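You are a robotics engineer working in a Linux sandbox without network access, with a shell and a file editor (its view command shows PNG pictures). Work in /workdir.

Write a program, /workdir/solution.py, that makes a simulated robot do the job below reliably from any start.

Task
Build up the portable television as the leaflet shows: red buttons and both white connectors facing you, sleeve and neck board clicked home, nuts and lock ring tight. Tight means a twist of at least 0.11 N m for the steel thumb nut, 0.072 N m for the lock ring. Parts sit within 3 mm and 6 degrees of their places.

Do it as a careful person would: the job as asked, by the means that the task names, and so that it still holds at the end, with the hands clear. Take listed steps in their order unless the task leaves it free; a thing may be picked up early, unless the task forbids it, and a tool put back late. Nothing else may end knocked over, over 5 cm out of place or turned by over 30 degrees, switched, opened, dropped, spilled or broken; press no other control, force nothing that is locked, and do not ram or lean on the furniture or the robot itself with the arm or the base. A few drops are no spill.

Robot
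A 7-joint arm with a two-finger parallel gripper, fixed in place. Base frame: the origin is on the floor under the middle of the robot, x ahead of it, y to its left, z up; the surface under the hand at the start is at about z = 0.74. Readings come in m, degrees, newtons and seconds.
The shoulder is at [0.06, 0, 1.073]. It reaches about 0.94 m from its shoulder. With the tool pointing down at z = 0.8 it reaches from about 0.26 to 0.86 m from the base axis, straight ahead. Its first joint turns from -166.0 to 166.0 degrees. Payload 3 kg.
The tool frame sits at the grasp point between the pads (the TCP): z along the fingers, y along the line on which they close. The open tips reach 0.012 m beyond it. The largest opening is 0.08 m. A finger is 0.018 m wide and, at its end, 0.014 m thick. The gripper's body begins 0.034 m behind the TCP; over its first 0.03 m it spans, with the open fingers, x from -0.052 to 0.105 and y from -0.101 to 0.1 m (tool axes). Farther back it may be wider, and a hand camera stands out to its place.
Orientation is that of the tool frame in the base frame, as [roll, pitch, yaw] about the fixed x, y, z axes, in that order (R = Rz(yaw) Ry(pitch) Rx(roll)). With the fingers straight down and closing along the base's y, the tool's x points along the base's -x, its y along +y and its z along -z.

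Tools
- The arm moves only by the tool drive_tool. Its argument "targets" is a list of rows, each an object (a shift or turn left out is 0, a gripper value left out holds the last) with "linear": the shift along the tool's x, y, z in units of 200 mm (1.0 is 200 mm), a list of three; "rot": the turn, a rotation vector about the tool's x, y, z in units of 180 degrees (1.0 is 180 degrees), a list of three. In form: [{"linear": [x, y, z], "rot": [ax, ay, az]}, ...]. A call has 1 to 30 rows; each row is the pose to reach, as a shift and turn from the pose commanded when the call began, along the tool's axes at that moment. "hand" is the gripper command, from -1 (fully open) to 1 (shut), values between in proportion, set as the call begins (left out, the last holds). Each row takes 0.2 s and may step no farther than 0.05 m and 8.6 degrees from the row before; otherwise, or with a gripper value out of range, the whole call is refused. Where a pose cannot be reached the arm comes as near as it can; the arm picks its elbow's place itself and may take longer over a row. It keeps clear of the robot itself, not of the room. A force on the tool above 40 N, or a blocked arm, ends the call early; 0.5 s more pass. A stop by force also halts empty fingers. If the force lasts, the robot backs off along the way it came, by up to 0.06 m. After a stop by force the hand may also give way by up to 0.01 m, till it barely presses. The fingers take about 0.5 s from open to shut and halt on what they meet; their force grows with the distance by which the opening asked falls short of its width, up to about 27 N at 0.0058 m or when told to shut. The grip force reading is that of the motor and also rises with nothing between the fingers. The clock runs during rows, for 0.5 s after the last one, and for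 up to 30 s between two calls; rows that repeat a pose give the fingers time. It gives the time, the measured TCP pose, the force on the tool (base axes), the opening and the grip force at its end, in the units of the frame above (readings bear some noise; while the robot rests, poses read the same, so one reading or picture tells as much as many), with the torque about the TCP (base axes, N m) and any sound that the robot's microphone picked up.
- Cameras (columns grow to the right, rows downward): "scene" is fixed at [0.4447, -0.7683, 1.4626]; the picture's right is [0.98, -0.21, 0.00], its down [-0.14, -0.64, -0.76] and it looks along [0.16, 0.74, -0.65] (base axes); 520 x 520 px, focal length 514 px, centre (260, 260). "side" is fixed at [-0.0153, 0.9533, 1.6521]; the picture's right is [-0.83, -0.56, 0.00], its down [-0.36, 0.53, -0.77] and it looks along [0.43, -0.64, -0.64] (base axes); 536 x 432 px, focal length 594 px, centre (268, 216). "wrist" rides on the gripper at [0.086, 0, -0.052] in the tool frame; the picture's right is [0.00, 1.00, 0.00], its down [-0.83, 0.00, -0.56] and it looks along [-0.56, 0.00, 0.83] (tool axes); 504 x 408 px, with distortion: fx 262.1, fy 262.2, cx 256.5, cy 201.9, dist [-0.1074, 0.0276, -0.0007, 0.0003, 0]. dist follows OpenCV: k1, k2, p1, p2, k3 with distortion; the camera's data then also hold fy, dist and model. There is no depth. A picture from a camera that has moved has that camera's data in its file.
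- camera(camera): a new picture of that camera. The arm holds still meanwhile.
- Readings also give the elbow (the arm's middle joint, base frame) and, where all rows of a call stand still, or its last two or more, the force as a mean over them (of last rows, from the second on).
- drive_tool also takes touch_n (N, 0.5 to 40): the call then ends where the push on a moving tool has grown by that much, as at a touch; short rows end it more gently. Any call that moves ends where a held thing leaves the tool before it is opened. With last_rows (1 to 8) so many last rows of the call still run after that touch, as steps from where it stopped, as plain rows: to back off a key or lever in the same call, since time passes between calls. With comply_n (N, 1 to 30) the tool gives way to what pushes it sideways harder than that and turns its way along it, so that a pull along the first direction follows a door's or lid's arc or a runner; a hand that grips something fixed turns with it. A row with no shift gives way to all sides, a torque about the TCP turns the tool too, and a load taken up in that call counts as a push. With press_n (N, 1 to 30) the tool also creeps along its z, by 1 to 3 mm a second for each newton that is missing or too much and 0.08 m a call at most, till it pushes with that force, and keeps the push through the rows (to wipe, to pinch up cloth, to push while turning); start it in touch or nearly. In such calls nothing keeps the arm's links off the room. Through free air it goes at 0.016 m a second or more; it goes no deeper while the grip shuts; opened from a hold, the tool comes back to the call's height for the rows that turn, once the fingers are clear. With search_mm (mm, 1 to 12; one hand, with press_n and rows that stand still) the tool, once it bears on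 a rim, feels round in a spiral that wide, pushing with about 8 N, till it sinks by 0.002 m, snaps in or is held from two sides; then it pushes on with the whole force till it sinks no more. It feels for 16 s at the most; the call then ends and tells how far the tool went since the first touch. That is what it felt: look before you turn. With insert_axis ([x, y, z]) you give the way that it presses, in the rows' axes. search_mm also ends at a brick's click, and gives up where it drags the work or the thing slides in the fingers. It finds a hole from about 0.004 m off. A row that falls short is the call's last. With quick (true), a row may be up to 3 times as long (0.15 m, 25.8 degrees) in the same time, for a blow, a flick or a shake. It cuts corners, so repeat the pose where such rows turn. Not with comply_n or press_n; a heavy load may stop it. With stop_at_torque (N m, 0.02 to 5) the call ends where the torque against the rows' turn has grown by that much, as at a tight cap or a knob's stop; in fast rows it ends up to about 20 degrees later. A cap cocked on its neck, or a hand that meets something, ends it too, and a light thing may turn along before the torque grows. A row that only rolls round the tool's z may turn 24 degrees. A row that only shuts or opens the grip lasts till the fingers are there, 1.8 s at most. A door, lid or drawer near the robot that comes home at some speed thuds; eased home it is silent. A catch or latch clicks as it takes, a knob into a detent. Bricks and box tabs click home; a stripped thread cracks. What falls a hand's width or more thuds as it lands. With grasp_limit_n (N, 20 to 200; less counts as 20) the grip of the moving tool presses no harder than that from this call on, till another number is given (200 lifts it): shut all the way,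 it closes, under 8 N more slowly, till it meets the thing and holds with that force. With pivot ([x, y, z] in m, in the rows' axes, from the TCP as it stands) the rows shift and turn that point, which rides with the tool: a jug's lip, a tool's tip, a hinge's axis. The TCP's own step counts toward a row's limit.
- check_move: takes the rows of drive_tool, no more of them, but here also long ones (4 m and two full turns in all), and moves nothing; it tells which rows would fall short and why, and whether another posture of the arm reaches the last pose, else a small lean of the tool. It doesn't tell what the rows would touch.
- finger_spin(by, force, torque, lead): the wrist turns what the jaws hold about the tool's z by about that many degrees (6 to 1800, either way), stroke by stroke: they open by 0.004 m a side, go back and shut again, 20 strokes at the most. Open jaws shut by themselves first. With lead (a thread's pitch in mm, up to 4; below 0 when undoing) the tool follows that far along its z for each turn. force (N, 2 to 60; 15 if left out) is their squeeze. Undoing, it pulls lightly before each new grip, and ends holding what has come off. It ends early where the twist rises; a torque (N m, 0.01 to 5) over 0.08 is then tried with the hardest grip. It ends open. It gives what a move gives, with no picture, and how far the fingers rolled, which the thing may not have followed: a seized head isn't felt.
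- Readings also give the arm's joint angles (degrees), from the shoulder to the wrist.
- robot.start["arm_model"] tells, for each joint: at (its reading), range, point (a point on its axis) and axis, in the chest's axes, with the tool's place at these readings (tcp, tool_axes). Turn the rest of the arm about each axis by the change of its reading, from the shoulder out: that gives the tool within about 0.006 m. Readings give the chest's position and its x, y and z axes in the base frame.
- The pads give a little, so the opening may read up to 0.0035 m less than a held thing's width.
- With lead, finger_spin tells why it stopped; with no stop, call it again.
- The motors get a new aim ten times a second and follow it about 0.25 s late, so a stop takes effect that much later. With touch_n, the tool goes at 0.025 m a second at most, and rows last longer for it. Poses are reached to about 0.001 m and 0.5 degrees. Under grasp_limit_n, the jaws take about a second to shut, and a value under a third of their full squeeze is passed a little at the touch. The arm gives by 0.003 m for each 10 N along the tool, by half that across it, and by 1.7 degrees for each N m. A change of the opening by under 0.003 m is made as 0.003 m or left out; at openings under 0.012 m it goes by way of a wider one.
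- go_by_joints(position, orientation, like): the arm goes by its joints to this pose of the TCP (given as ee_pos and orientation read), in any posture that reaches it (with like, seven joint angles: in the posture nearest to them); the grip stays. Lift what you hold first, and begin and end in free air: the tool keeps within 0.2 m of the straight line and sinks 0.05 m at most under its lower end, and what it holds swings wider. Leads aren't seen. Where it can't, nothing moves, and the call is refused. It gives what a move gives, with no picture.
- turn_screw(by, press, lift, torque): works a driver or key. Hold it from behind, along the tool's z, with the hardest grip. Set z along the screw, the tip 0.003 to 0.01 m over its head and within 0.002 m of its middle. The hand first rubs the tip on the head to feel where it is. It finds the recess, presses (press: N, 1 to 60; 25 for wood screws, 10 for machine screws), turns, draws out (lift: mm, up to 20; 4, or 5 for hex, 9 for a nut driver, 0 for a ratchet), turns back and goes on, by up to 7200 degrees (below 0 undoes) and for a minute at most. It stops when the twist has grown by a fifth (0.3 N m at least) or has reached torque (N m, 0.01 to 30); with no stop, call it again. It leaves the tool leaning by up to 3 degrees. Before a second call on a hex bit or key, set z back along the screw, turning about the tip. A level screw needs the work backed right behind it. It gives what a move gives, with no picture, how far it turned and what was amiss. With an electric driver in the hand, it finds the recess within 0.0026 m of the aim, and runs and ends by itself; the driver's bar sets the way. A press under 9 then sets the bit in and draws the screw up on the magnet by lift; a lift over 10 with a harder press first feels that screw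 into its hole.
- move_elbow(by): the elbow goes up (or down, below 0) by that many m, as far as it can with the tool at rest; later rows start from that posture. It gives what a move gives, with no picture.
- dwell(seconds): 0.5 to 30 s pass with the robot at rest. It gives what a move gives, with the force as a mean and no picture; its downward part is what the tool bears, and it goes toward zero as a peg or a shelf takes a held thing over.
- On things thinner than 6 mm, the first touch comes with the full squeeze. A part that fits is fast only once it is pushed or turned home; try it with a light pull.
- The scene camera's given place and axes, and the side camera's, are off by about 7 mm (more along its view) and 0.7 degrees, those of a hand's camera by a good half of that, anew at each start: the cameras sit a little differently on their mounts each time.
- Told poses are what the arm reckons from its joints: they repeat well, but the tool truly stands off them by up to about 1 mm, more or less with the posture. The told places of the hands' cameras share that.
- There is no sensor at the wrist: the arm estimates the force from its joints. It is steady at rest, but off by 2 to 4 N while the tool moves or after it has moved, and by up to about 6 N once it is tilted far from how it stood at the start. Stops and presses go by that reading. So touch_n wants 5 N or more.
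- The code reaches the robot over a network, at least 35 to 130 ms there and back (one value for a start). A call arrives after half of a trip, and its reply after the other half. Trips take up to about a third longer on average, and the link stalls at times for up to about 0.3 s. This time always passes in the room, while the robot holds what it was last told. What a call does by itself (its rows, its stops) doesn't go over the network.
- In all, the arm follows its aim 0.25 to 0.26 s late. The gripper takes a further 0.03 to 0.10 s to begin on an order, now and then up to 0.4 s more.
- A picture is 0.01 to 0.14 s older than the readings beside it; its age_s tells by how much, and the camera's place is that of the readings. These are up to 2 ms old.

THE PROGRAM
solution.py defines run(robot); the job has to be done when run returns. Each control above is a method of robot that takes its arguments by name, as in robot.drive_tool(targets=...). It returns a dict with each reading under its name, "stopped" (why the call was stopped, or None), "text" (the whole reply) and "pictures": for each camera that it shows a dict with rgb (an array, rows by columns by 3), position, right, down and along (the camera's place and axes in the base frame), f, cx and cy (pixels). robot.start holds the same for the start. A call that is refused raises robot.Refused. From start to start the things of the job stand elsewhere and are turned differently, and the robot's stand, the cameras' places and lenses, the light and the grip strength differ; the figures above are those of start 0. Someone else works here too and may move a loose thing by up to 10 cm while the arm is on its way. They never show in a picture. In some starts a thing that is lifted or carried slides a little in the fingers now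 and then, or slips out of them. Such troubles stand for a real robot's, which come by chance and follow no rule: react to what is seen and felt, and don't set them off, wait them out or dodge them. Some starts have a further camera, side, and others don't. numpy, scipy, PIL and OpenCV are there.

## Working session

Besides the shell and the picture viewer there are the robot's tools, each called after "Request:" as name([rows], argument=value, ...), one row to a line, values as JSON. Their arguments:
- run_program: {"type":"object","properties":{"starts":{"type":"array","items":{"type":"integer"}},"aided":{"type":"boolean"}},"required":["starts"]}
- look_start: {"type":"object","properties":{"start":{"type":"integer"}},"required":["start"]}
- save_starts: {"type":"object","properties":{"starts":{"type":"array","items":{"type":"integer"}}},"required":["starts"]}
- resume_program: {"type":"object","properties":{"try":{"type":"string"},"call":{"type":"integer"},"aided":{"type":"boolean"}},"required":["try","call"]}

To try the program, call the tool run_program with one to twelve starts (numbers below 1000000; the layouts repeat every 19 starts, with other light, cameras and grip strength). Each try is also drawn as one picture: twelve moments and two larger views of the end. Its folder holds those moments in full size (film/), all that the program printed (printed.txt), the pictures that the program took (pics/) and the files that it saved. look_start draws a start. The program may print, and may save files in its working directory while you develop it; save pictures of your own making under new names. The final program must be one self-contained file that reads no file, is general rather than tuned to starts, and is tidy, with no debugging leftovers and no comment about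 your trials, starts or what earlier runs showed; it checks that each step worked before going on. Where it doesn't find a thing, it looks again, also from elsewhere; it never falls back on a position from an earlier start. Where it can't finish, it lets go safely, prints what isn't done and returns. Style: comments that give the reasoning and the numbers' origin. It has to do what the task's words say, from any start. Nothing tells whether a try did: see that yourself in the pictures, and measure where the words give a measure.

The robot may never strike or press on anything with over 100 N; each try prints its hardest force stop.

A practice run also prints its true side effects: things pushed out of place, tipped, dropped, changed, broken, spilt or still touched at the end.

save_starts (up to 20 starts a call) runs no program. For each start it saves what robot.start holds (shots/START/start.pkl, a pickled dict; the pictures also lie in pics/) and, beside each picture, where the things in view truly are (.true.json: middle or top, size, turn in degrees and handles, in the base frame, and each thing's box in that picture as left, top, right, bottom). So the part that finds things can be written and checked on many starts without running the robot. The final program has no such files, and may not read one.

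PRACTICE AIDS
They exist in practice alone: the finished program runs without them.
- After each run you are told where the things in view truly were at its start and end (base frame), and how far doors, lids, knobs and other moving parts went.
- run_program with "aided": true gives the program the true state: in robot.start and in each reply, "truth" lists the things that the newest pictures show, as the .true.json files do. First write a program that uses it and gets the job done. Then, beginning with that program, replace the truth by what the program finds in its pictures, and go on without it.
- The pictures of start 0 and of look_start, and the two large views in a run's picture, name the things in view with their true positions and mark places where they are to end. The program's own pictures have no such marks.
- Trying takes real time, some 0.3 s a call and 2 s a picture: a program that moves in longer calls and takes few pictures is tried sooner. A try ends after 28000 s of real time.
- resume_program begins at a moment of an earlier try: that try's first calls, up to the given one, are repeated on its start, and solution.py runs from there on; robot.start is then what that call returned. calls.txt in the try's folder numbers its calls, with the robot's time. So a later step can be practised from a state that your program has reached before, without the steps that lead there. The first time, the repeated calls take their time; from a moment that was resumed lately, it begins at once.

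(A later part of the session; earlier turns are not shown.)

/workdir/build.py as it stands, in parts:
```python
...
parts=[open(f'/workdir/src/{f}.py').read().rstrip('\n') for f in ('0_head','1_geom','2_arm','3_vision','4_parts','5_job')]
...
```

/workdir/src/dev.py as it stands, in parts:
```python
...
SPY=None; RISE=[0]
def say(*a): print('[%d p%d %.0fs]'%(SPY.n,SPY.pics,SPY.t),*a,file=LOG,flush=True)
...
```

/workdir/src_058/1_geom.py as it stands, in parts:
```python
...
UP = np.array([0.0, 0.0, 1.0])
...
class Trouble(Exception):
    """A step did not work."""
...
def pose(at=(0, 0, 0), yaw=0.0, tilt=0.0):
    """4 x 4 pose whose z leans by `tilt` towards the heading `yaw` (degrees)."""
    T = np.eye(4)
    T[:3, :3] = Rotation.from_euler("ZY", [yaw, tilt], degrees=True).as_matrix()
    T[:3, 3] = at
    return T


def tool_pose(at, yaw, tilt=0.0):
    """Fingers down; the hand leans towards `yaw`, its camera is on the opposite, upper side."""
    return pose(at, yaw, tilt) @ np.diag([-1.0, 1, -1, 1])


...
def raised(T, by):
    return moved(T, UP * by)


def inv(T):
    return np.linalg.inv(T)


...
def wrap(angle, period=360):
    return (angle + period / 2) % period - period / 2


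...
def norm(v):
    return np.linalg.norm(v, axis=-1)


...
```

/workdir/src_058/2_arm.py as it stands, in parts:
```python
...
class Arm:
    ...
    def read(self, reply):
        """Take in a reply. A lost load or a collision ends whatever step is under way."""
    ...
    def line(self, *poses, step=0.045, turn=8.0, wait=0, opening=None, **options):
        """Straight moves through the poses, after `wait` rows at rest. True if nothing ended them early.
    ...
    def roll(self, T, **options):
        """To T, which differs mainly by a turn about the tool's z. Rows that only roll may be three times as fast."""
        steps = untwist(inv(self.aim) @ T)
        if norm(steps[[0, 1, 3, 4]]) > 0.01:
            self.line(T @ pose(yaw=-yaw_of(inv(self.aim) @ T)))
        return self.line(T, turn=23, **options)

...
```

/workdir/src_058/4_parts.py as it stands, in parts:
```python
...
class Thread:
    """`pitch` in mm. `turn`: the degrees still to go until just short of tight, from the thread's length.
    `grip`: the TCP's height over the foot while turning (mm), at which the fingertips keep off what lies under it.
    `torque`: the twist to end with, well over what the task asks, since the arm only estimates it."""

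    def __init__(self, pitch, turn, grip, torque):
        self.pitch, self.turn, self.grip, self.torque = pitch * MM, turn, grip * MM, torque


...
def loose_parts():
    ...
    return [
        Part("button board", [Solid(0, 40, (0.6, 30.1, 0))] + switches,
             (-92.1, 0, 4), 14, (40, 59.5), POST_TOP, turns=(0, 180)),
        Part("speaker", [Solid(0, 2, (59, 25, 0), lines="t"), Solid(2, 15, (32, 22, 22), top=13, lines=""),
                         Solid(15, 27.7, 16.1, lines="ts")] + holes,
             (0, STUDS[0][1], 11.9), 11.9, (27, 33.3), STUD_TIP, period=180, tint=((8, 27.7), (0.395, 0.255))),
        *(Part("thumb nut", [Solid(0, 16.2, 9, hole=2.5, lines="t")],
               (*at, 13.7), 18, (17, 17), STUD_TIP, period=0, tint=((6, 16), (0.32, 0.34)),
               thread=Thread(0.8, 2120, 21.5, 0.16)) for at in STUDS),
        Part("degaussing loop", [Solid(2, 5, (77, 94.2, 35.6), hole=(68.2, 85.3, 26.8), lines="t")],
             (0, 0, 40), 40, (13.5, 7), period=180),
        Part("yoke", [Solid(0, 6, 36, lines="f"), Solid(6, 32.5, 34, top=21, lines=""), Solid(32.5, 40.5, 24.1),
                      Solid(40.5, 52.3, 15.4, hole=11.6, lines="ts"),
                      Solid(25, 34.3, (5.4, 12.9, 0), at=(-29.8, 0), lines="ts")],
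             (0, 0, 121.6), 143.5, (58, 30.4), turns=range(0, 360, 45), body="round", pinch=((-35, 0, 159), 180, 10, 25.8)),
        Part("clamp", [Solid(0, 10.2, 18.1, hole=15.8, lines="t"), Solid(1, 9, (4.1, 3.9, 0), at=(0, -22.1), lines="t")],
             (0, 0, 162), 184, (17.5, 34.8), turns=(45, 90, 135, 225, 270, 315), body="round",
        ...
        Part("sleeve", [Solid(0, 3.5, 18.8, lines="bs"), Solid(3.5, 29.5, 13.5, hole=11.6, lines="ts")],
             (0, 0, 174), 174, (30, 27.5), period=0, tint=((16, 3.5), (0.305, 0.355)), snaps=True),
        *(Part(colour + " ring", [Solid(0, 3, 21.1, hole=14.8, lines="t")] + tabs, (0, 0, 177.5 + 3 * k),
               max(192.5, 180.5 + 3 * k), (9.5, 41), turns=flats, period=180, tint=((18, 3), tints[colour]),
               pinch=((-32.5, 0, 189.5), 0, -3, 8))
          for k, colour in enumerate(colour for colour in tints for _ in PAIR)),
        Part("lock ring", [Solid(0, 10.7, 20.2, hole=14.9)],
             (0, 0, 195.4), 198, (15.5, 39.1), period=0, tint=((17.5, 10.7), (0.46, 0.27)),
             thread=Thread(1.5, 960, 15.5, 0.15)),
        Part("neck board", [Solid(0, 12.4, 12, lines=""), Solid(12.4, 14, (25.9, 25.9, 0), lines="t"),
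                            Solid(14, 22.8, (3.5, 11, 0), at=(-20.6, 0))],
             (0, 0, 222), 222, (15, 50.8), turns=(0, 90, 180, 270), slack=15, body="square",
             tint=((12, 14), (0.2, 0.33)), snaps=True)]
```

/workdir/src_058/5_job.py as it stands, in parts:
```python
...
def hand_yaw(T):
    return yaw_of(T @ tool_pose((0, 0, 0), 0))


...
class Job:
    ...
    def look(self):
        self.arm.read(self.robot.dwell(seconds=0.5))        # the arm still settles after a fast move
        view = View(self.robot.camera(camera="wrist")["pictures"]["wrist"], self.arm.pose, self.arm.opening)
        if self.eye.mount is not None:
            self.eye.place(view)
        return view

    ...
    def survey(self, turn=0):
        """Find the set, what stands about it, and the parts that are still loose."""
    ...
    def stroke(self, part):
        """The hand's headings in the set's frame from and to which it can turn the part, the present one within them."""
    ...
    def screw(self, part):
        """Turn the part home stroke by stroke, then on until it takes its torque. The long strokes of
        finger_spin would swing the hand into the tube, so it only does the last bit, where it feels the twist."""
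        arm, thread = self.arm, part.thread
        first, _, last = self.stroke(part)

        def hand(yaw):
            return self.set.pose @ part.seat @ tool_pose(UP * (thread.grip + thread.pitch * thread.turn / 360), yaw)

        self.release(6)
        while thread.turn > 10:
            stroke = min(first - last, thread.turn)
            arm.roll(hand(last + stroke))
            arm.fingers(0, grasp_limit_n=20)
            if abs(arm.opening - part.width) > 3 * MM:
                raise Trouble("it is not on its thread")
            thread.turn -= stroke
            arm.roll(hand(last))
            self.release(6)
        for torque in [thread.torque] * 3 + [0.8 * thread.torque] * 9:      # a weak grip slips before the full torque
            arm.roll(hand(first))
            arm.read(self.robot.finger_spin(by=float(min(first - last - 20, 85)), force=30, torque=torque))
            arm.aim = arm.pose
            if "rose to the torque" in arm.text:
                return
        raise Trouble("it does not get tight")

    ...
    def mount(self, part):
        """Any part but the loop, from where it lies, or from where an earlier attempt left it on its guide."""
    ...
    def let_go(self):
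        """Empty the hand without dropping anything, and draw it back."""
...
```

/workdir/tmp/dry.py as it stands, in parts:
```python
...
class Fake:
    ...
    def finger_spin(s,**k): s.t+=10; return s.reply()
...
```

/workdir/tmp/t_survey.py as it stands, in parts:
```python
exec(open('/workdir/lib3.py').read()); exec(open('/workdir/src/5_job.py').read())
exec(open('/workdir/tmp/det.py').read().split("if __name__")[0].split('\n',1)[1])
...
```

```bash
cd /workdir && cat src/2_arm.py; cat src/dev.py; cat tmp/x.py; cat build.py
```

```text
# ---------------------------------------------------------------- the arm

# Link lengths and joint ranges as robot.start["arm_model"] gives them.
SHOULDER = np.array([0.06, 0.0, 1.073])
UPPER, FORE, CRANK, WRIST, TOOL = 0.316, 0.384, 0.0825, 0.088, 0.207
LIMITS = np.array([[-164, 164], [-99, 99], [-164, 164], [6, 174], [-164, 164], [-33, 179], [-209, 119]])


def turned(v, axis, degrees):
    a = np.radians(degrees)[..., None]
    return v * np.cos(a) + np.cross(axis, v) * np.sin(a)


def angle(a, b, axis):
    return np.degrees(np.arctan2(dot(np.cross(a, b), axis), dot(a, b)))[..., 0]


def forward(q):
    """Tool poses, joint axes and points on these axes, for rows of joint angles."""
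    axes = [np.broadcast_to([0.0, 1, 0], (len(q), 3)), np.broadcast_to(UP, (len(q), 3))]
    for k in range(7):
        axes.append(turned(axes[-2], axes[-1], q[:, k]))
    _, _, _, a3, a4, a5, a6, z, y = axes
    elbow = SHOULDER + UPPER * a3 + CRANK * np.cross(a4, a3)
    wrist = elbow + FORE * a5 - CRANK * np.cross(a4, a5)
    flange = wrist + WRIST * np.cross(z, a6)
    T = np.tile(np.eye(4), (len(q), 1, 1))
    T[:, :3] = np.stack([np.cross(y, z), y, z, flange + TOOL * z], -1)
    return T, np.stack(axes[1:8], 1), np.stack([SHOULDER + 0 * z] * 3 + [elbow, wrist, wrist, flange], 1)


def postures(T, step=3.0):
    """Joint angles that reach the tool pose T: closed form for each sampled angle of the last joint."""
    y, z = T[:3, 1], T[:3, 2]
    flange = T[:3, 3] - TOOL * z - SHOULDER
    q7 = wrap(angle(np.cross(flange, z), y, z) + np.arange(-180, 180, step) + 45) - 45
    a6 = turned(y, z, -q7)
    u = np.cross(z, a6)
    d = flange - WRIST * u
    upper, fore = np.hypot(UPPER, CRANK), np.hypot(FORE, CRANK)
    found = []
    with np.errstate(invalid="ignore"):
        q4 = (np.arctan2(CRANK, UPPER) + np.arctan2(CRANK, FORE)
              + np.arccos((dot(d, d) - upper ** 2 - fore ** 2) / (2 * upper * fore)))
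        along = FORE + UPPER * np.cos(q4) + CRANK * np.sin(q4)
        across = CRANK * (np.cos(q4) - 1) - UPPER * np.sin(q4)
        for bend, side in itertools.product((-1, 1), (1, -1)):
            q6 = np.arctan2(dot(d, u), dot(d, z)) + bend * np.arccos(along / np.hypot(dot(d, u), dot(d, z)))
            a5 = np.cos(q6) * z + np.sin(q6) * u
            x5 = (d - along * a5) / across
            a4, a3 = np.cross(a5, x5), np.cos(q4) * a5 - np.sin(q4) * x5
            q1 = np.arctan2(side * a3[:, 1], side * a3[:, 0])
            a2 = np.c_[-np.sin(q1), np.cos(q1), 0 * q1]
            found.append(np.c_[np.degrees(np.c_[q1, side * np.arccos(a3[:, 2])]), angle(a2, a4, a3),
                               np.degrees(q4), angle(a4, a6, a5), np.degrees(q6), q7])
        q = np.concatenate(found)
        return q[in_range(q)]


def in_range(q):
    return ((q > LIMITS[:, 0] + 2) & (q < LIMITS[:, 1] - 2)).all(-1)


def strain(q):
    """What a posture is worth avoiding, in degrees of travel: a swivelled elbow, a twisted forearm,
    a joint near its end, and a straight wrist, from which small moves swing the arm far."""
    spare = np.minimum(q - LIMITS[:, 0], LIMITS[:, 1] - q).min(1)
    return np.abs(q[:, 2]) + 0.3 * np.abs(q[:, 4]) + 4 * np.maximum(0, 12 - spare) + 2 * np.maximum(0, 20 - q[:, 5])


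def between(A, B, step, turn):
    """Poses on the straight way from A to B, at most `step` (m) and `turn` (degrees) apart."""
    x = untwist(inv(A) @ B)
    n = int(max(norm(x[:3]) * MM / step, norm(x[3:]) / turn) - 1e-6) + 1
    return [A @ twist(x * k / n) for k in range(1, n + 1)]


def follow(q, T):
    """Where drive_tool takes the joints for a small step to T: the least change that gets there.
    Also tells which postures did get there."""
    for _ in range(4):
        now, axes, points = forward(q)
        error = np.c_[T[:3, 3] - now[:, :3, 3], np.cross(now[:, :3, :3], T[None, :3, :3], axis=1).sum(2) / 2]
        J = np.concatenate([np.cross(axes, now[:, None, :3, 3] - points), axes], 2)
        step = J @ np.linalg.solve(J.swapaxes(1, 2) @ J + 1e-6 * np.eye(6), error[..., None])
        q = q + np.degrees(step[..., 0])
    return q, in_range(q) & (norm(error) < 2 * MM)


def hand_balls(opening):
    """Balls (x, y, z, radius in the tool frame) that fill the hand, from the task's figures and its
    outline in the pictures: its body with the box on its back, camera and flange, and its fingers."""
    balls = [(x, y, -44, 10) for x in (-10, 10) for y in np.linspace(-91, 91, 14)]
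    balls += [(0, y, z, r) for z, r in ((-62, 25), (-88, 31)) for y in np.linspace(r - 102, 102 - r, 7)]
    balls += [(-42, y, z, 11) for y in (-20, 0, 20) for z in (-58, -72, -86)]
    balls += [(95, 0, -68, 23), (68, 0, -82, 12), (48, 0, -88, 12), (0, -68, -132, 28), (0, 0, -135, 48)]
    finger = [(x, y, 8, 4) for x in (-5, 5) for y in (4, 10)] + [(x, 7, z, 7) for x in (-2, 2) for z in (3, -4)]
    finger += [(0, 12, -16, 9), (0, 17, -27, 10)]
    fingers = [(x, side * (opening / MM / 2 + y), z, r) for side in PAIR for x, y, z, r in finger]
    return np.array(balls) * MM, np.array(fingers) * MM


def link_balls(axes, points):
    """Balls that fill wrist, forearm and elbow. The forearm joins the wrist from one side,
    where it stands out by 0.13 m."""
    a5, a6, z = axes[:, 4], axes[:, 5], axes[:, 6]
    elbow, wrist, flange = points[:, 3], points[:, 4], points[:, 6]
    balls = [(flange + z * 0.02, 50), (flange - z * 0.03, 52), ((flange + wrist) / 2, 55), (elbow, 90)]
    balls += [(wrist + (side * a6 - back * a5) * MM, r) for back, side, r in
              ((0, 0, 58), (0, 40, 58), (0, 80, 58), (60, 80, 48), (120, 70, 45), (180, 40, 55), (240, 0, 64), (310, 0, 66))]
    return np.stack([b[0] for b in balls], 1), np.array([b[1] for b in balls]) * MM


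class Arm:
    """Moves the hand among the known things and keeps track of what it holds."""

    def __init__(self, robot):
        self.robot = robot
        self.things = []
        self.edge = -1.0        # x of the table's near edge; until it is seen, the table is everywhere
        self.load = None        # the thing in the fingers
        self.grasp = None       # its pose in the tool frame
        self.read(robot.start)
        self.aim = self.pose    # drive_tool's rows count from the commanded pose, not the measured one

    def read(self, reply):
        """Take in a reply. A lost load or a collision ends whatever step is under way."""
        self.pose = np.eye(4)
        self.pose[:3, :3] = Rotation.from_euler("xyz", reply["orientation"], degrees=True).as_matrix()
        self.pose[:3, 3] = reply["ee_pos"]
        self.q = np.array([reply["joint angles"]], float)
        self.opening, self.force, self.torque = reply["opening"], np.array(reply["wrist_force"]), np.array(reply["torque"])
        self.text, self.stopped = reply.get("text") or "", reply.get("stopped")
        if self.load:
            self.load.pose = self.pose @ self.grasp
            if "left the tool" in self.text or self.opening < self.load.width - 4 * MM:       # the pads give 3.5 mm
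                self.load, self.aim = None, self.pose
                raise Trouble("it slipped from the fingers")
        if "passed its limit" in self.text or "blocked" in (self.stopped or ""):
            self.aim = self.pose
            raise Trouble("the arm met something")

    # ---- room

    def room(self, centres, radii, skip=()):
        """Least gap between balls (rows x balls x 3) and the things, for each row; 0.05 m is plenty."""
        gap = np.full(centres.shape[:-1], 0.05)
        for thing in self.things:
            if thing.pose is not None and thing is not self.load and thing not in skip:
                gap = np.minimum(gap, thing.distance(centres, radii + 0.05) - radii)
        return gap.min(-1)

    def over_table(self, centres, radii):
        return (np.hypot(np.maximum(self.edge - centres[..., 0], 0), np.maximum(centres[..., 2] - TABLE, 0)) - radii).min(-1)

    def hand_room(self, T, opening, touch=()):
        """Room of the hand at the poses T; its fingers may touch the things in `touch`."""
        body, fingers = ((apply(T, balls[:, :3]), balls[:, 3]) for balls in hand_balls(opening))
        return np.min([self.room(*body), self.over_table(*body), self.room(*fingers, touch)], axis=0)

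    def arm_room(self, q):
        centres, radii = link_balls(*forward(q)[1:])
        return np.minimum(self.room(centres, radii), self.over_table(centres, radii))

    def whole_room(self, q):
        T = forward(q)[0]
        gap = np.minimum(self.arm_room(q), self.hand_room(T, self.opening))
        if self.load:
            points = apply(T @ self.grasp, self.load.skin)
            gap = np.min([gap, self.room(points, np.zeros(points.shape[1])), points[..., 2].min(-1) - TABLE], axis=0)
        return gap

    def posture(self, T, *then):
        """The posture at T from which straight moves through `then` keep the links clearest of
        everything, and of equally good ones the plainest and nearest. None if there is none that
        keeps 8 mm off, which is about how well the balls match the links."""
        first = q = postures(T)
        if not len(q):
            return None
        gap, cost, gone = self.arm_room(q), strain(q), np.abs(first - self.q).max(1)
        for A, B in zip((T,) + then, then):
            for step in between(A, B, 0.04, 12):
                (q, reached), last = follow(q, step), q
                gap = np.where(reached, np.minimum(gap, self.arm_room(q)), -1)
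                cost, gone = np.maximum(cost, strain(q)), gone + np.abs(q - last)[:, :4].sum(1)
        cost += 0.3 * gone + ((0.05 - gap) / MM) ** 2 / 10
        best = np.argmin(np.where(gap > 0.008, cost, np.inf))
        return first[best:best + 1] if gap[best] > 0.008 else None

    # ---- moves

    def line(self, *poses, step=0.045, turn=8.0, wait=0, opening=None, **options):
        """Straight moves through the poses, after `wait` rows at rest. True if nothing ended them early.
        The steps keep just under drive_tool's limits of 0.05 m and 8.6 degrees a row."""
        start = self.aim
        path = [start] * wait + [P for A, B in zip((start,) + poses, poses) for P in between(A, B, step, turn)]
        if opening is not None:
            options["hand"] = float(np.clip(1 - opening / 0.04, -1, 1))
        for first in range(0, len(path), 30):
            part = path[first:first + 30]
            rows = [untwist(inv(self.aim) @ P) for P in part]
            self.read(self.robot.drive_tool(
                targets=[{"linear": (x[:3] / 200).tolist(), "rot": (x[3:] / 180).tolist()} for x in rows], **options))
            if "on the row's line" in self.text:        # a touch: the robot's aim is now as far along as the tool got
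                way = part[-1][:3, 3] - self.aim[:3, 3]
                self.aim = moved(self.aim, way * ((self.pose - self.aim)[:3, 3] @ way) / max(way @ way, 1e-12))
            elif self.stopped or "out of reach" in self.text or "press_n" in options:
                self.aim = self.pose
            else:
                self.aim = part[-1]
                continue
            return False
        return True

    def roll(self, T, **options):
        """To T, which differs mainly by a turn about the tool's z. Rows that only roll may be three times as fast."""
        steps = untwist(inv(self.aim) @ T)
        if norm(steps[[0, 1, 3, 4]]) > 0.01:
            self.line(T @ pose(yaw=-yaw_of(inv(self.aim) @ T)))
        return self.line(T, turn=23, **options)

    def fingers(self, opening, **options):
        self.line(wait=1, opening=opening, **options)

    def swing(self, q, T=None):
        """By the joints to the posture q. go_by_joints refuses wide or sagging ways, so these are halved."""
        places = forward(np.linspace(self.q[0], q[0], 9))[0][:, :3, 3]
        T = forward(q)[0][0] if T is None else T
        if (places[:, 2].min() > places[[0, -1], 2].min() - 0.03
                and norm(places - np.linspace(places[0], places[-1], 9)).max() < 0.15):
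            try:
                self.read(self.robot.go_by_joints(
                    position=T[:3, 3].tolist(), like=q[0].tolist(),
                    orientation=Rotation.from_matrix(T[:3, :3]).as_euler("xyz", degrees=True).tolist()))
                self.aim = self.pose if self.stopped else T
                return not self.stopped
            except self.robot.Refused:
                if np.abs(q - self.q).max() < 15:
                    return self.line(T)
        return self.swing((self.q + q) / 2) and self.swing(q, T)

    def climb(self, T, q):
        """Poses and postures straight above T, in steps of 0.03 m."""
        stairs = [(T, q)]
        while stairs[-1][0][2, 3] < 1.2:
            T = raised(T, 0.03)
            q, reached = follow(q, T)
            if not reached[0] or self.arm_room(q)[0] < 0.004:
                break
            stairs.append((T, q))
        return stairs

    def free(self, *postures):
        """Whether the joints can go through these postures. The gap asked for grows from each end
        of the way, since the ends may lie in tight places."""
        path = np.concatenate([np.linspace(a[0], b[0], 25) for a, b in zip(postures, postures[1:])])
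        places = forward(path)[0][:, :3, 3]
        gone = np.minimum(norm(places - places[0]), norm(places - places[-1]))
        return (self.whole_room(path) > np.minimum(0.004 + 0.3 * gone, 0.025)).all()

    def travel(self, T, *then):
        """Go to T: up as far as needed, across by the joints, and down. If that is blocked,
        by way of a plain posture high above the table."""
        q = self.posture(T, *then)
        if q is None:
            raise Trouble("a place is out of reach")
        ups, downs = self.climb(self.aim, self.q), self.climb(T, q)
        halfway = (self.q + q)[0] / 2
        plain = np.array([[np.degrees(np.arctan2(*(self.aim + T)[1::-1, 3])), -20, 0, 110, 0, 90, halfway[6]]])
        pairs = sorted(itertools.product(range(len(ups)), range(len(downs))),
                       key=lambda n: sum(n) + 2 * np.count_nonzero(n) + 0.1 * abs(n[0] - n[1]))
        for via, (i, k) in itertools.product(([], [plain]), pairs):
            (A, qa), (B, qb) = ups[i], downs[k]
            if self.free(qa, *via, qb):
                if (not i or self.line(A)) and all(map(self.swing, via)) and self.swing(qb, B) and (not k or self.line(T)):
                    return
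                raise Trouble("a move was stopped")
        raise Trouble("there is no free way")
# ---------------------------------------------------------------- development only
import pickle, time, traceback, os
np.set_printoptions(precision=1, suppress=True, linewidth=200)
NAMES={'oval speaker':'speaker','deflection yoke':'yoke','magnet sleeve':'sleeve','yoke clamp':'clamp','steel thumb nut':'thumb nut','purity ring':'brown ring','four-pole ring':'blue ring','six-pole ring':'white ring'}
LOG=open('log.txt','w')
class Spy:
    def __init__(s,robot): s.r=robot; s.start=robot.start; s.Refused=robot.Refused; s.n=0; s.t=0; s.pics=0; s.truth=[]
    def __getattr__(s,name):
        def call(**k):
            r=getattr(s.r,name)(**k); s.n+=1; s.t=r.get('time',s.t)
            if name=='drive_tool' and len(k['targets'])==1 and -0.02<k['targets'][0]['linear'][2]<-0.005: RISE[0]=r['ee_pos'][2]-s.z
            if 'ee_pos' in r: s.z=r['ee_pos'][2]
            if name=='finger_spin': say('SPIN',k,[l for l in r['text'].split('\n') if 'twist' in l or 'rolled' in l or 'torque' in l])
            if name=='camera': s.pics+=1; s.truth=r.get('truth') or []
            odd=[l[:150].replace('the force on the tool changed by as much as was asked','touch').split('; the commanded')[0].split('(the read')[0] for l in r['text'].split('\n') if l.startswith(('heard','stopped')) or 'left the tool' in l or 'short' in l]
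            if odd and name!='camera': say('     *',name,odd,np.array(r['ee_pos'])*1000,np.array(r['wrist_force']))
            if CONFIG.get('peek') and name=='drive_tool' and 'changed by as much' in r['text'] and JOB[0].arm.load:
                s.truth=s.r.camera(camera='wrist').get('truth') or []; a=JOB[0].arm; a.read(r)
                say('       peek foot',untwist(inv(JOB[0].set.pose)@a.load.pose)[:3],true_of(JOB[0],a.load,axes=a.pose))
            return r
        return call
JOB=[None]
SPY=None; RISE=[0]
def say(*a): print('[%d p%d %.0fs]'%(SPY.n,SPY.pics,SPY.t),*a,file=LOG,flush=True)
def true_of(job,part,frame=None,axes=None):
    L=[t for t in SPY.truth if NAMES.get(t['name'],t['name'])==part.name]
    if not L or part.pose is None: return ''
    t=min(L,key=lambda t:norm(np.array([*t['centre'][:2],t['foot_top_z'][0]])-part.pose[:3,3]))
    P=pose((*t['centre'][:2],t['foot_top_z'][0]),t['yaw'])@pose((-0.004*('clamp' in t['name']),0.0037*('button' in t['name']),0),90)
    d=untwist(inv(frame if frame is not None else part.pose)@P)
    if axes is not None: d[:3]=axes[:3,:3].T@part.pose[:3,:3]@d[:3]
    return 'true %s yaw %.0f tilt %s'%(d[:3],wrap(d[5],part.period) if part.period else 0,[v for k,v in t.items() if 'tilt' in k or 'lean' in k][0])
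def run(robot):
    global SPY
    SPY=Spy(robot); job=JOB[0]=Job(SPY); views=[]
    look0=job.look
    def look():
        views[:]=[look0()]; return views[0]
    job.look=look
    fit0,find0=job.eye.fit,job.eye.find; deep=[0]
    def find(thing,V,*a,**k):
        deep[0]+=1; last=thing.pose
        try: s=find0(thing,V,*a,**k)
        finally: deep[0]-=1
        say('  find',thing.name,len(V),'%.2f'%s,None if thing.pose is None else untwist(thing.pose if last is None else inv(last)@thing.pose)[[0,1,2,5]],true_of(job,thing) if len(V)<3 else ''); return s
    def fit(thing,V,*a,**k):
        last=thing.pose; s=fit0(thing,V,*a,**k)
        if not deep[0]:
            about=k.get('about'); about=last if about is None else about
            say('  fit',thing.name,len(V),'%.2f'%s,untwist(inv(about)@thing.pose@inv(last)@about),true_of(job,thing,last) if isinstance(thing,Part) else '')
        return s
    track0=job.eye.track
    def track(thing,V,lee,shifts,about=None):
        deep[0]+=1; last=thing.pose
        try: s=track0(thing,V,lee,shifts,about)
        finally: deep[0]-=1
        about=last if about is None else about
        say('  track',thing.name,'%.2f'%s,untwist(inv(about)@thing.pose@inv(last)@about),true_of(job,thing,axes=None if about is last else about)); return s
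    job.eye.find,job.eye.fit,job.eye.track=find,fit,track
    aim0=job.eye.aim
    def aim(thing,v):
        last=thing.pose; aim0(thing,v); say('  aim',thing.name,'%.0f'%yaw_of(inv(last)@thing.pose))
    job.eye.aim=aim
    spin0=job.eye.spin
    def spin(thing,v):
        last=thing.pose; spin0(thing,v); say('  spin',thing.name,'%.0f'%yaw_of(inv(last)@thing.pose),true_of(job,thing))
    job.eye.spin=spin
    def wrap_method(name):
        f=getattr(job,name)
        def g(*a,**k):
            if name in ('mount','mount_loop','put_down','let_go','survey','square_up'): say(' >',name.replace('_loop',''),*[x.name if isinstance(x,Thing) else '%.0f'%x for x in a])
            try:
                p0=job.arm.pose; r=f(*a,**k)
                if name=='press_rod': say('  < rod',a[0],'%.1f'%(r/MM))
                if name=='start_thread': say('  < thread',r,job.arm.force,'rise %.1f'%(RISE[0]/MM))
                return r
            except Trouble as e:
                say(' !!',name,e); raise
            finally:
                if name in('grip','lower','click'): say('  <',name,'w %.1f'%(job.arm.opening/MM),'F',job.arm.force,'yaw %.0f tilt %.0f'%(hand_yaw(job.arm.pose),tilt_of(job.arm.pose@tool_pose((0,0,0),0))),'' if not job.arm.load else 'foot %s'%untwist(inv(job.set.pose)@job.arm.load.pose)[:3])
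                if name in('mount','mount_loop','survey'): save()
        setattr(job,name,g)
    def save():
        S=dict(things=[(t.pose,getattr(t,'placed',None)) for t in job.things],eye=(job.eye.mount,job.eye.told_mount,job.eye.shift),edge=job.arm.edge,aim=job.arm.aim)
        pickle.dump(S,open('state_%d.pkl'%SPY.n,'wb'))
    for name in 'survey mount mount_loop grip put_down lower click let_go press_rod start_thread square_up'.split():
        if hasattr(job,name): wrap_method(name)
    if CONFIG.get('state'):
        survey0=job.survey
        def restore(turn=0):
            job.survey=survey0
            S=pickle.load(open(CONFIG['state'],'rb'))
            for t,(P,f) in zip(job.things,S['things']): t.pose,t.fitted,t.placed=P,bool(np.any(f)),(f if isinstance(f,np.ndarray) else np.eye(4) if f else None)
            job.eye.mount,job.eye.told_mount,job.eye.shift=S['eye']; job.arm.edge,job.arm.aim=S['edge'],S['aim']
        job.survey=restore
    for name in ('mount','mount_loop'):
        setattr(job,name,lambda part,f=getattr(job,name): f(part) if job.parts.index(part) in CONFIG.get('only',range(99)) else None)
    if CONFIG.get('skew'):
        rel0=job.release; K=itertools.cycle(CONFIG['skew'])
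        def release(*a):
            p=job.arm.load
            if p and p.placed is not None and p.period and p.entry>0.2 and not p.snaps: job.arm.roll(job.arm.aim@pose(yaw=next(K)))
            rel0(*a)
        job.release=release
        f0=job.arm.fingers
        def fingers(w,**k):
            f0(w,**k)
            if k.get('grasp_limit_n')==20: say('   pinch w %.1f'%(job.arm.opening/MM),job.arm.force,job.arm.q)
        job.arm.fingers=fingers
    if CONFIG.get('exp'): exec(open(CONFIG['exp']).read(),globals())
    try: (globals().get('main') or (lambda j: j.build()))(job)
    except Exception: traceback.print_exc(file=LOG); LOG.flush(); print(traceback.format_exc()[-120:])
    final(job); print('end %.0f s, %d pictures'%(SPY.t,SPY.pics))
def final(job):
    if not SPY.truth or CONFIG.get('exp'): return
    L={}
    for v in range(2):
        job.arm.travel(job.set.pose@tool_pose((0,-0.04,0.36),(-90,90)[v])); job.look()
        for t in SPY.truth: L[t['name'],tuple(t['centre'])]=t
    SPY.truth=list(L.values())
    for p in job.parts:
        if p.placed is not None:
            p.pose=job.set.pose@p.seat; say('END',p.name,true_of(job,p))
def main(job):
    job.survey(); arm=job.arm
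    for p in job.parts[1:4]+job.parts[5:15]:
        for n in range(3):
            try: job.mount(p); break
            except Trouble: job.let_go(); job.survey()
        if not p.thread: continue
        def nut():
            job.look()
            t=min([t for t in SPY.truth if p.name in t['name']],key=lambda t:norm(np.array(t['centre'][:2])-p.pose[:2,3]))
            return t['yaw']
        hand=lambda y: job.set.pose@p.seat@tool_pose(UP*p.thread.grip,y)
        arm.line(hand(hand_yaw(inv(job.set.pose)@arm.aim))); first,_,last=job.stroke(p); y0=nut(); mid=(first+last)/2
        arm.roll(hand(mid-35)); arm.fingers(0,grasp_limit_n=200); arm.roll(hand(mid+35)); job.release(6); arm.fingers(0,grasp_limit_n=200)
        out=[]
        for y in list(np.arange(25,-12,-8))+list(np.arange(-12,-75,-4)):
            arm.line(hand(mid+y)); a=wrap(y0-nut()); out.append((int(y),int(round(a)),round(float(arm.torque[2]),3)))
            if 'crack' in arm.text or (len(out)>3 and abs(out[-1][2]-out[2][2])>0.33): break
        say('CURVE',p.name,out); job.release(6); say('CURVE after',wrap(y0-nut())); arm.line(raised(arm.aim,0.05))
import sys
parts=[open(f'/workdir/src/{f}.py').read().rstrip('\n') for f in ('0_head','1_geom','2_arm','3_vision','4_parts','5_job')]
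s=parts[0]+'\n'+'\n\n\n'.join(parts[1:])+'\n'
if len(sys.argv)>1: s+='\n\nCONFIG=dict(%s)\n'%sys.argv[1]+open('/workdir/src/dev.py').read()
open('/workdir/solution.py','w').write(s)
```

```bash
cd /workdir && ls runs | tail -12; for d in runs/059*; do echo == $d; grep -v -E "fit |track |find |\*" $d/log.txt | cut -c1-330 | head -40; done
```

```text
058_start499996
058_start499998
058_start499999
058_start500000
058_start500002
058_start500003
059_start21
059_start28
060_start20
060_start21
060_start26
060_start28
== runs/059_start21
[0 p0 0s]  > survey
[43 p14 55s]  > mount speaker
[50 p15 94s]   < grip w 32.2 F [-0.7  0.1  2.8] yaw 179 tilt 30 foot [308.2 116.4   0. ]
[52 p15 96s]  > put_down speaker
[65 p16 119s]   < grip w 33.1 F [-0.2 -0.4  1.5] yaw 0 tilt 0 foot [-226.2  118.9    0. ]
[74 p17 134s]   < lower w 32.9 F [-0.5 -0.2  2. ] yaw 94 tilt 0 foot [  -0.3 -145.    12.7]
[78 p18 137s]  > mount thumb nut
[86 p19 149s]   < grip w 16.6 F [ 0.7 -1.   1.1] yaw 60 tilt 0 foot [119.4 192.2   0. ]
[97 p20 165s]   < thread True [-0.6 -1.   0. ] rise 0.0
[97 p20 165s]   < lower w 16.6 F [-0.6 -1.   0. ] yaw 18 tilt 0 foot [ -49.7 -144.9   18.7]
[225 p28 396s]  > mount thumb nut
[233 p29 406s]   < grip w 16.8 F [-0.8 -0.8  0.2] yaw 30 tilt 0 foot [ 159.6 -138.     0. ]
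[246 p30 422s]   < thread True [-4.5  1.9  0.8] rise 0.0
[246 p30 422s]   < lower w 16.8 F [-4.5  1.9  0.8] yaw 52 tilt 0 foot [  50.  -145.    19.4]
== runs/059_start28
[0 p0 0s]  > survey
[44 p14 55s]  > mount speaker
[51 p15 93s]   < grip w 33.4 F [ 0.1 -0.7  0.9] yaw 168 tilt 35 foot [313.6 158.3   0. ]
[53 p15 96s]  > put_down speaker
[67 p16 119s]   < grip w 33.4 F [-2.2  0.5  0.4] yaw 15 tilt 0 foot [-225.5  119.3    0. ]
[76 p17 135s]   < lower w 33.4 F [-1.6  0.   3.4] yaw 90 tilt 0 foot [  -0.  -145.3   12.8]
[80 p18 138s]  > mount thumb nut
[88 p19 147s]   < grip w 17.2 F [-1.4  1.2  0.6] yaw 15 tilt 0 foot [ 144.  -276.3    0. ]
[99 p20 160s]   < thread True [-6.2  0.3  0. ] rise 0.0
[99 p20 160s]   < lower w 16.8 F [-6.2  0.3  0. ] yaw 18 tilt 0 foot [ -50.9 -145.3   18.6]
[227 p28 382s]  > mount thumb nut
[234 p29 390s]   < grip w 16.8 F [-1.   0.5 -0.8] yaw 30 tilt 0 foot [ 141.4 -210.5    0. ]
[245 p30 403s]   < thread True [-6.1  3.   1. ] rise 0.0
[245 p30 403s]   < lower w 16.8 F [-6.1  3.   1. ] yaw 52 tilt 0 foot [  49.7 -144.9   19.4]
```

```bash
cd /workdir && for d in runs/059*; do echo == $d; cat $d/printed.txt | cut -c1-400 | head -40; done; for d in runs/060*; do echo == $d; grep -E "SPIN|CURVE" $d/log.txt | cut -c1-520; done
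```

```text
== runs/059_start21
[(-41.0, 0.754), (30, 0.11, True, -40.0), (30, 0.13, True, -42.0), (30, 0.16, True, -44.0), (30, 0.2, True, -48.0), (-30, 0.11, True, -47.0), (-30, 0.15, True, -41.0)]
[(-105.0, 0.754), (30, 0.11, True, -109.0), (30, 0.13, True, -109.0), (30, 0.16, True, -112.0), (30, 0.2, True, -114.0), (-30, 0.11, True, -106.0), (-30, 0.15, True, -95.0)]
end 649 s, 38 pictures
== runs/059_start28
[(64.0, 0.754), (30, 0.11, True, 64.0), (30, 0.13, True, 63.0), (30, 0.16, True, 61.0), (30, 0.2, True, 59.0), (-30, 0.11, True, 59.0), (-30, 0.15, True, 64.0)]
[(-40.0, 0.754), (30, 0.11, True, -39.0), (30, 0.13, True, -41.0), (30, 0.16, True, -44.0), (30, 0.2, True, -48.0), (-30, 0.11, True, -47.0), (-30, 0.15, True, -47.0)]
end 619 s, 38 pictures
== runs/060_start20
[164 p19 260s] SPIN {'by': 85.0, 'force': 30, 'torque': 0.16} ['torque: [0.27, -0.01, -0.18]', 'fingers rolled: 85.0']
[167 p19 274s] SPIN {'by': 85.0, 'force': 30, 'torque': 0.16} ['torque: [0.23, 0.06, -0.06]', 'fingers rolled: 22.0', 'stopped: the twist at the wrist rose to the torque asked for']
[232 p39 322s] CURVE thumb nut [(25, -59, -0.12), (17, -51, -0.03), (9, -44, -0.14), (1, -36, -0.03), (-7, -28, -0.05), (-12, -23, -0.19), (-16, -19, -0.19), (-20, -15, -0.17), (-24, -14, -0.13), (-28, -15, -0.11), (-32, -14, -0.1), (-36, -11, -0.15), (-40, -8, 0.01), (-44, -4, -0.19), (-48, -1, -0.12), (-52, 2, 0.07), (-56, 5, 0.06), (-60, 8, 0.7)]
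[235 p40 324s] CURVE after 8.0
[335 p42 465s] SPIN {'by': 85.0, 'force': 30, 'torque': 0.16} ['torque: [0.18, -0.03, -0.16]', 'fingers rolled: 85.0']
[338 p42 480s] SPIN {'by': 85.0, 'force': 30, 'torque': 0.16} ['torque: [0.1, 0.07, -0.13]', 'fingers rolled: 27.0', 'stopped: the twist at the wrist rose to the torque asked for']
== runs/060_start21
[177 p20 287s] SPIN {'by': 85.0, 'force': 30, 'torque': 0.16} ['torque: [0.17, -0.21, 0.05]', 'fingers rolled: 85.0']
[180 p20 302s] SPIN {'by': 85.0, 'force': 30, 'torque': 0.16} ['torque: [0.14, -0.23, 0.16]', 'fingers rolled: 18.0', 'stopped: the twist at the wrist rose to the torque asked for']
[248 p41 354s] CURVE thumb nut [(25, -61, -0.01), (17, -53, 0.12), (9, -46, 0.06), (1, -38, 0.01), (-7, -31, 0.06), (-12, -26, 0.12), (-16, -22, 0.08), (-20, -18, 0.0), (-24, -15, 0.07), (-28, -11, 0.11), (-32, -8, 0.03), (-36, -4, -0.01), (-40, -1, -0.02), (-44, 2, -0.06), (-48, 6, -0.01), (-52, 9, 0.0), (-56, 12, 0.01), (-60, 15, 0.03), (-64, 17, 1.57)]
[251 p42 356s] CURVE after 17.0
[370 p49 527s] SPIN {'by': 85.0, 'force': 30, 'torque': 0.16} ['torque: [0.6, -0.1, -0.12]', 'fingers rolled: 85.0']
[373 p49 542s] SPIN {'by': 85.0, 'force': 30, 'torque': 0.16} ['torque: [0.26, -0.01, 0.07]', 'fingers rolled: 22.0', 'stopped: the twist at the wrist rose to the torque asked for']
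== runs/060_start26
[162 p19 258s] SPIN {'by': 85.0, 'force': 30, 'torque': 0.16} ['torque: [0.18, 0.11, -0.16]', 'fingers rolled: 85.0']
[165 p19 275s] SPIN {'by': 85.0, 'force': 30, 'torque': 0.16} ['torque: [-0.01, 0.02, -0.03]', 'fingers rolled: 56.0', 'stopped: the twist at the wrist rose to the torque asked for']
[233 p40 326s] CURVE thumb nut [(25, -40, -0.17), (17, -32, -0.09), (9, -24, -0.25), (1, -16, -0.04), (-7, -9, -0.02), (-12, -5, -0.1), (-16, -2, -0.11), (-20, 1, -0.02), (-24, 4, -0.05), (-28, 4, -0.14), (-32, 4, -0.04), (-36, 4, -0.08), (-40, 5, -0.04), (-44, 5, 0.01), (-48, 4, -0.13), (-52, 4, -0.06), (-56, 4, 0.03), (-60, 5, -0.08), (-64, 5, 0.94)]
[236 p41 328s] CURVE after 5.0
[341 p43 474s] SPIN {'by': 85.0, 'force': 30, 'torque': 0.16} ['torque: [0.19, 0.06, -0.02]', 'fingers rolled: 85.0']
[344 p43 489s] SPIN {'by': 85.0, 'force': 30, 'torque': 0.16} ['torque: [0.21, -0.06, -0.1]', 'fingers rolled: 18.0', 'stopped: the twist at the wrist rose to the torque asked for']
[418 p66 544s] CURVE thumb nut [(25, -61, -0.08), (17, -55, -0.07), (9, -48, -0.17), (1, -40, -0.1), (-7, -33, -0.19), (-12, -28, -0.15), (-16, -24, -0.03), (-20, -21, -0.08), (-24, -17, -0.01), (-28, -13, -0.13), (-32, -10, -0.18), (-36, -7, -0.04), (-40, -3, 0.0), (-44, 0, -0.12), (-48, 3, -0.07), (-52, 6, -0.02), (-56, 7, 0.1), (-60, 8, 0.06), (-64, 8, -0.08), (-68, 8, -0.05), (-72, 8, 0.47)]
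[421 p67 547s] CURVE after 8.0
[713 p103 977s] SPIN {'by': 85.0, 'force': 30, 'torque': 0.15} ['torque: [0.14, 0.0, 0.01]', 'fingers rolled: 85.0']
[716 p103 993s] SPIN {'by': 85.0, 'force': 30, 'torque': 0.15} ['torque: [0.08, 0.06, 0.02]', 'fingers rolled: 42.0', 'stopped: the twist at the wrist rose to the torque asked for']
[775 p121 1039s] CURVE lock ring [(25, -61, -0.14), (17, -53, -0.06), (9, -45, -0.08), (1, -37, -0.06), (-7, -29, 0.0), (-12, -24, 0.11), (-16, -20, 0.04), (-20, -16, 0.04), (-24, -13, 0.1), (-28, -10, 0.05), (-32, -6, 0.07), (-36, -2, 0.16), (-40, 2, -0.02), (-44, 5, 0.24), (-48, 9, 0.04), (-52, 13, 0.27)]
[778 p122 1042s] CURVE after 13.0
== runs/060_start28
[179 p20 272s] SPIN {'by': 85.0, 'force': 30, 'torque': 0.16} ['torque: [0.05, -0.44, 0.01]', 'fingers rolled: 85.0']
[182 p20 285s] SPIN {'by': 85.0, 'force': 30, 'torque': 0.16} ['torque: [-0.02, -0.42, 0.11]', 'fingers rolled: 11.0', 'stopped: the twist at the wrist rose to the torque asked for']
[214 p29 308s] CURVE thumb nut [(25, -56, -0.01), (17, -48, -0.06), (9, -40, -0.21), (1, -32, -0.02), (-7, -24, 0.06), (-12, -19, 0.0), (-16, -15, 0.15)]
[217 p30 311s] CURVE after -15.0
[317 p32 444s] SPIN {'by': 85.0, 'force': 30, 'torque': 0.16} ['torque: [-0.04, -0.21, -0.07]', 'fingers rolled: 85.0']
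[320 p32 458s] SPIN {'by': 85.0, 'force': 30, 'torque': 0.16} ['torque: [0.09, -0.29, -0.04]', 'fingers rolled: 18.0', 'stopped: the twist at the wrist rose to the torque asked for']
[388 p53 504s] CURVE thumb nut [(25, -62, -0.09), (17, -54, -0.13), (9, -46, -0.08), (1, -38, 0.1), (-7, -30, 0.04), (-12, -25, 0.06), (-16, -21, 0.08), (-20, -17, 0.07), (-24, -14, -0.01), (-28, -10, -0.05), (-32, -7, 0.07), (-36, -4, 0.08), (-40, 0, 0.09), (-44, 3, 0.01), (-48, 6, 0.13), (-52, 8, 0.15), (-56, 8, 0.01), (-60, 9, 0.08), (-64, 9, 0.42)]
[391 p54 506s] CURVE after 9.0
[676 p85 915s] SPIN {'by': 85.0, 'force': 30, 'torque': 0.15} ['torque: [-0.21, -0.39, 0.2]', 'fingers rolled: 85.0']
[679 p85 931s] SPIN {'by': 85.0, 'force': 30, 'torque': 0.15} ['torque: [0.01, -0.36, 0.04]', 'fingers rolled: 42.0', 'stopped: the twist at the wrist rose to the torque asked for']
[735 p102 971s] CURVE lock ring [(25, -60, 0.17), (17, -52, 0.17), (9, -44, 0.1), (1, -36, 0.03), (-7, -28, 0.14), (-12, -23, 0.14), (-16, -19, 0.11), (-20, -15, 0.19), (-24, -12, 0.26), (-28, -8, 0.24), (-32, -3, 0.24), (-36, 1, 0.26), (-40, 5, 0.27), (-44, 8, 0.27), (-48, 12, 0.49)]
[738 p103 974s] CURVE after 12.0
```

```bash
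cd /workdir && python3 - <<'E'
p='src/5_job.py'; s=open(p).read()
old=s[s.index("        for torque in [thread.torque] * 3"):s.index('        raise Trouble("it does not get tight")')]
new='''        rises = 0
        for torque in [thread.torque] * 4 + [0.75 * thread.torque] * 8:     # a weak grip slips before the full torque
            arm.roll(hand(first))
            arm.read(self.robot.finger_spin(by=float(min(first - last - 20, 85)), force=30, torque=torque))
            arm.aim = arm.pose
            rises += "rose to the torque" in arm.text
            if rises == 2:      # the estimate wavers, so one rise alone may come early
                return
'''
s=s.replace(old,new); open(p,'w').write(s)
p='src/4_parts.py'; s=open(p).read()
s=s.replace("Thread(0.8, 2120, 21.5, 0.16)","Thread(0.8, 2120, 21.5, 0.22)").replace("Thread(1.5, 960, 15.5, 0.15)","Thread(1.5, 960, 15.5, 0.18)")
s=s.replace("`torque`: the twist to end with, well over what the task asks, since the arm only estimates it.","`torque`: the twist to end with, twice what the task asks or more, since the arm only estimates it.")
open(p,'w').write(s)
E
cat > tmp/x.py <<'E'
def main(job):
    job.survey(); arm=job.arm
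    for p in job.parts[1:4]+job.parts[5:15]:
        for n in range(3):
            try: job.mount(p); break
            except Trouble: job.let_go(); job.survey()
        if not p.thread: continue
        def nut():
            job.look()
            t=min([t for t in SPY.truth if p.name in t['name']],key=lambda t:norm(np.array(t['centre'][:2])-p.pose[:2,3]))
            return t['yaw']
        hand=lambda y: job.set.pose@p.seat@tool_pose(UP*p.thread.grip,y)
        y0=nut(); rings=[t['yaw'] for t in SPY.truth if 'pole' in t['name'] or 'purity' in t['name']]
        arm.line(hand(hand_yaw(inv(job.set.pose)@arm.aim))); first,_,last=job.stroke(p)
        out=[]
        for tq in ((0.11,0.13,0.16,0.19) if 'nut' in p.name else (0.072,0.1,0.13,0.16)):
            arm.roll(hand(first)); arm.read(job.robot.finger_spin(by=30,force=30,torque=tq)); arm.aim=arm.pose
            out.append((tq,'rose to the torque' in arm.text,wrap(y0-nut())))
        say('RETRY',p.name,out,rings if 'lock' in p.name else ''); arm.line(raised(arm.aim,0.05))
E
python3 build.py "exp='/workdir/tmp/x.py'"
```

```text
(no output)
```

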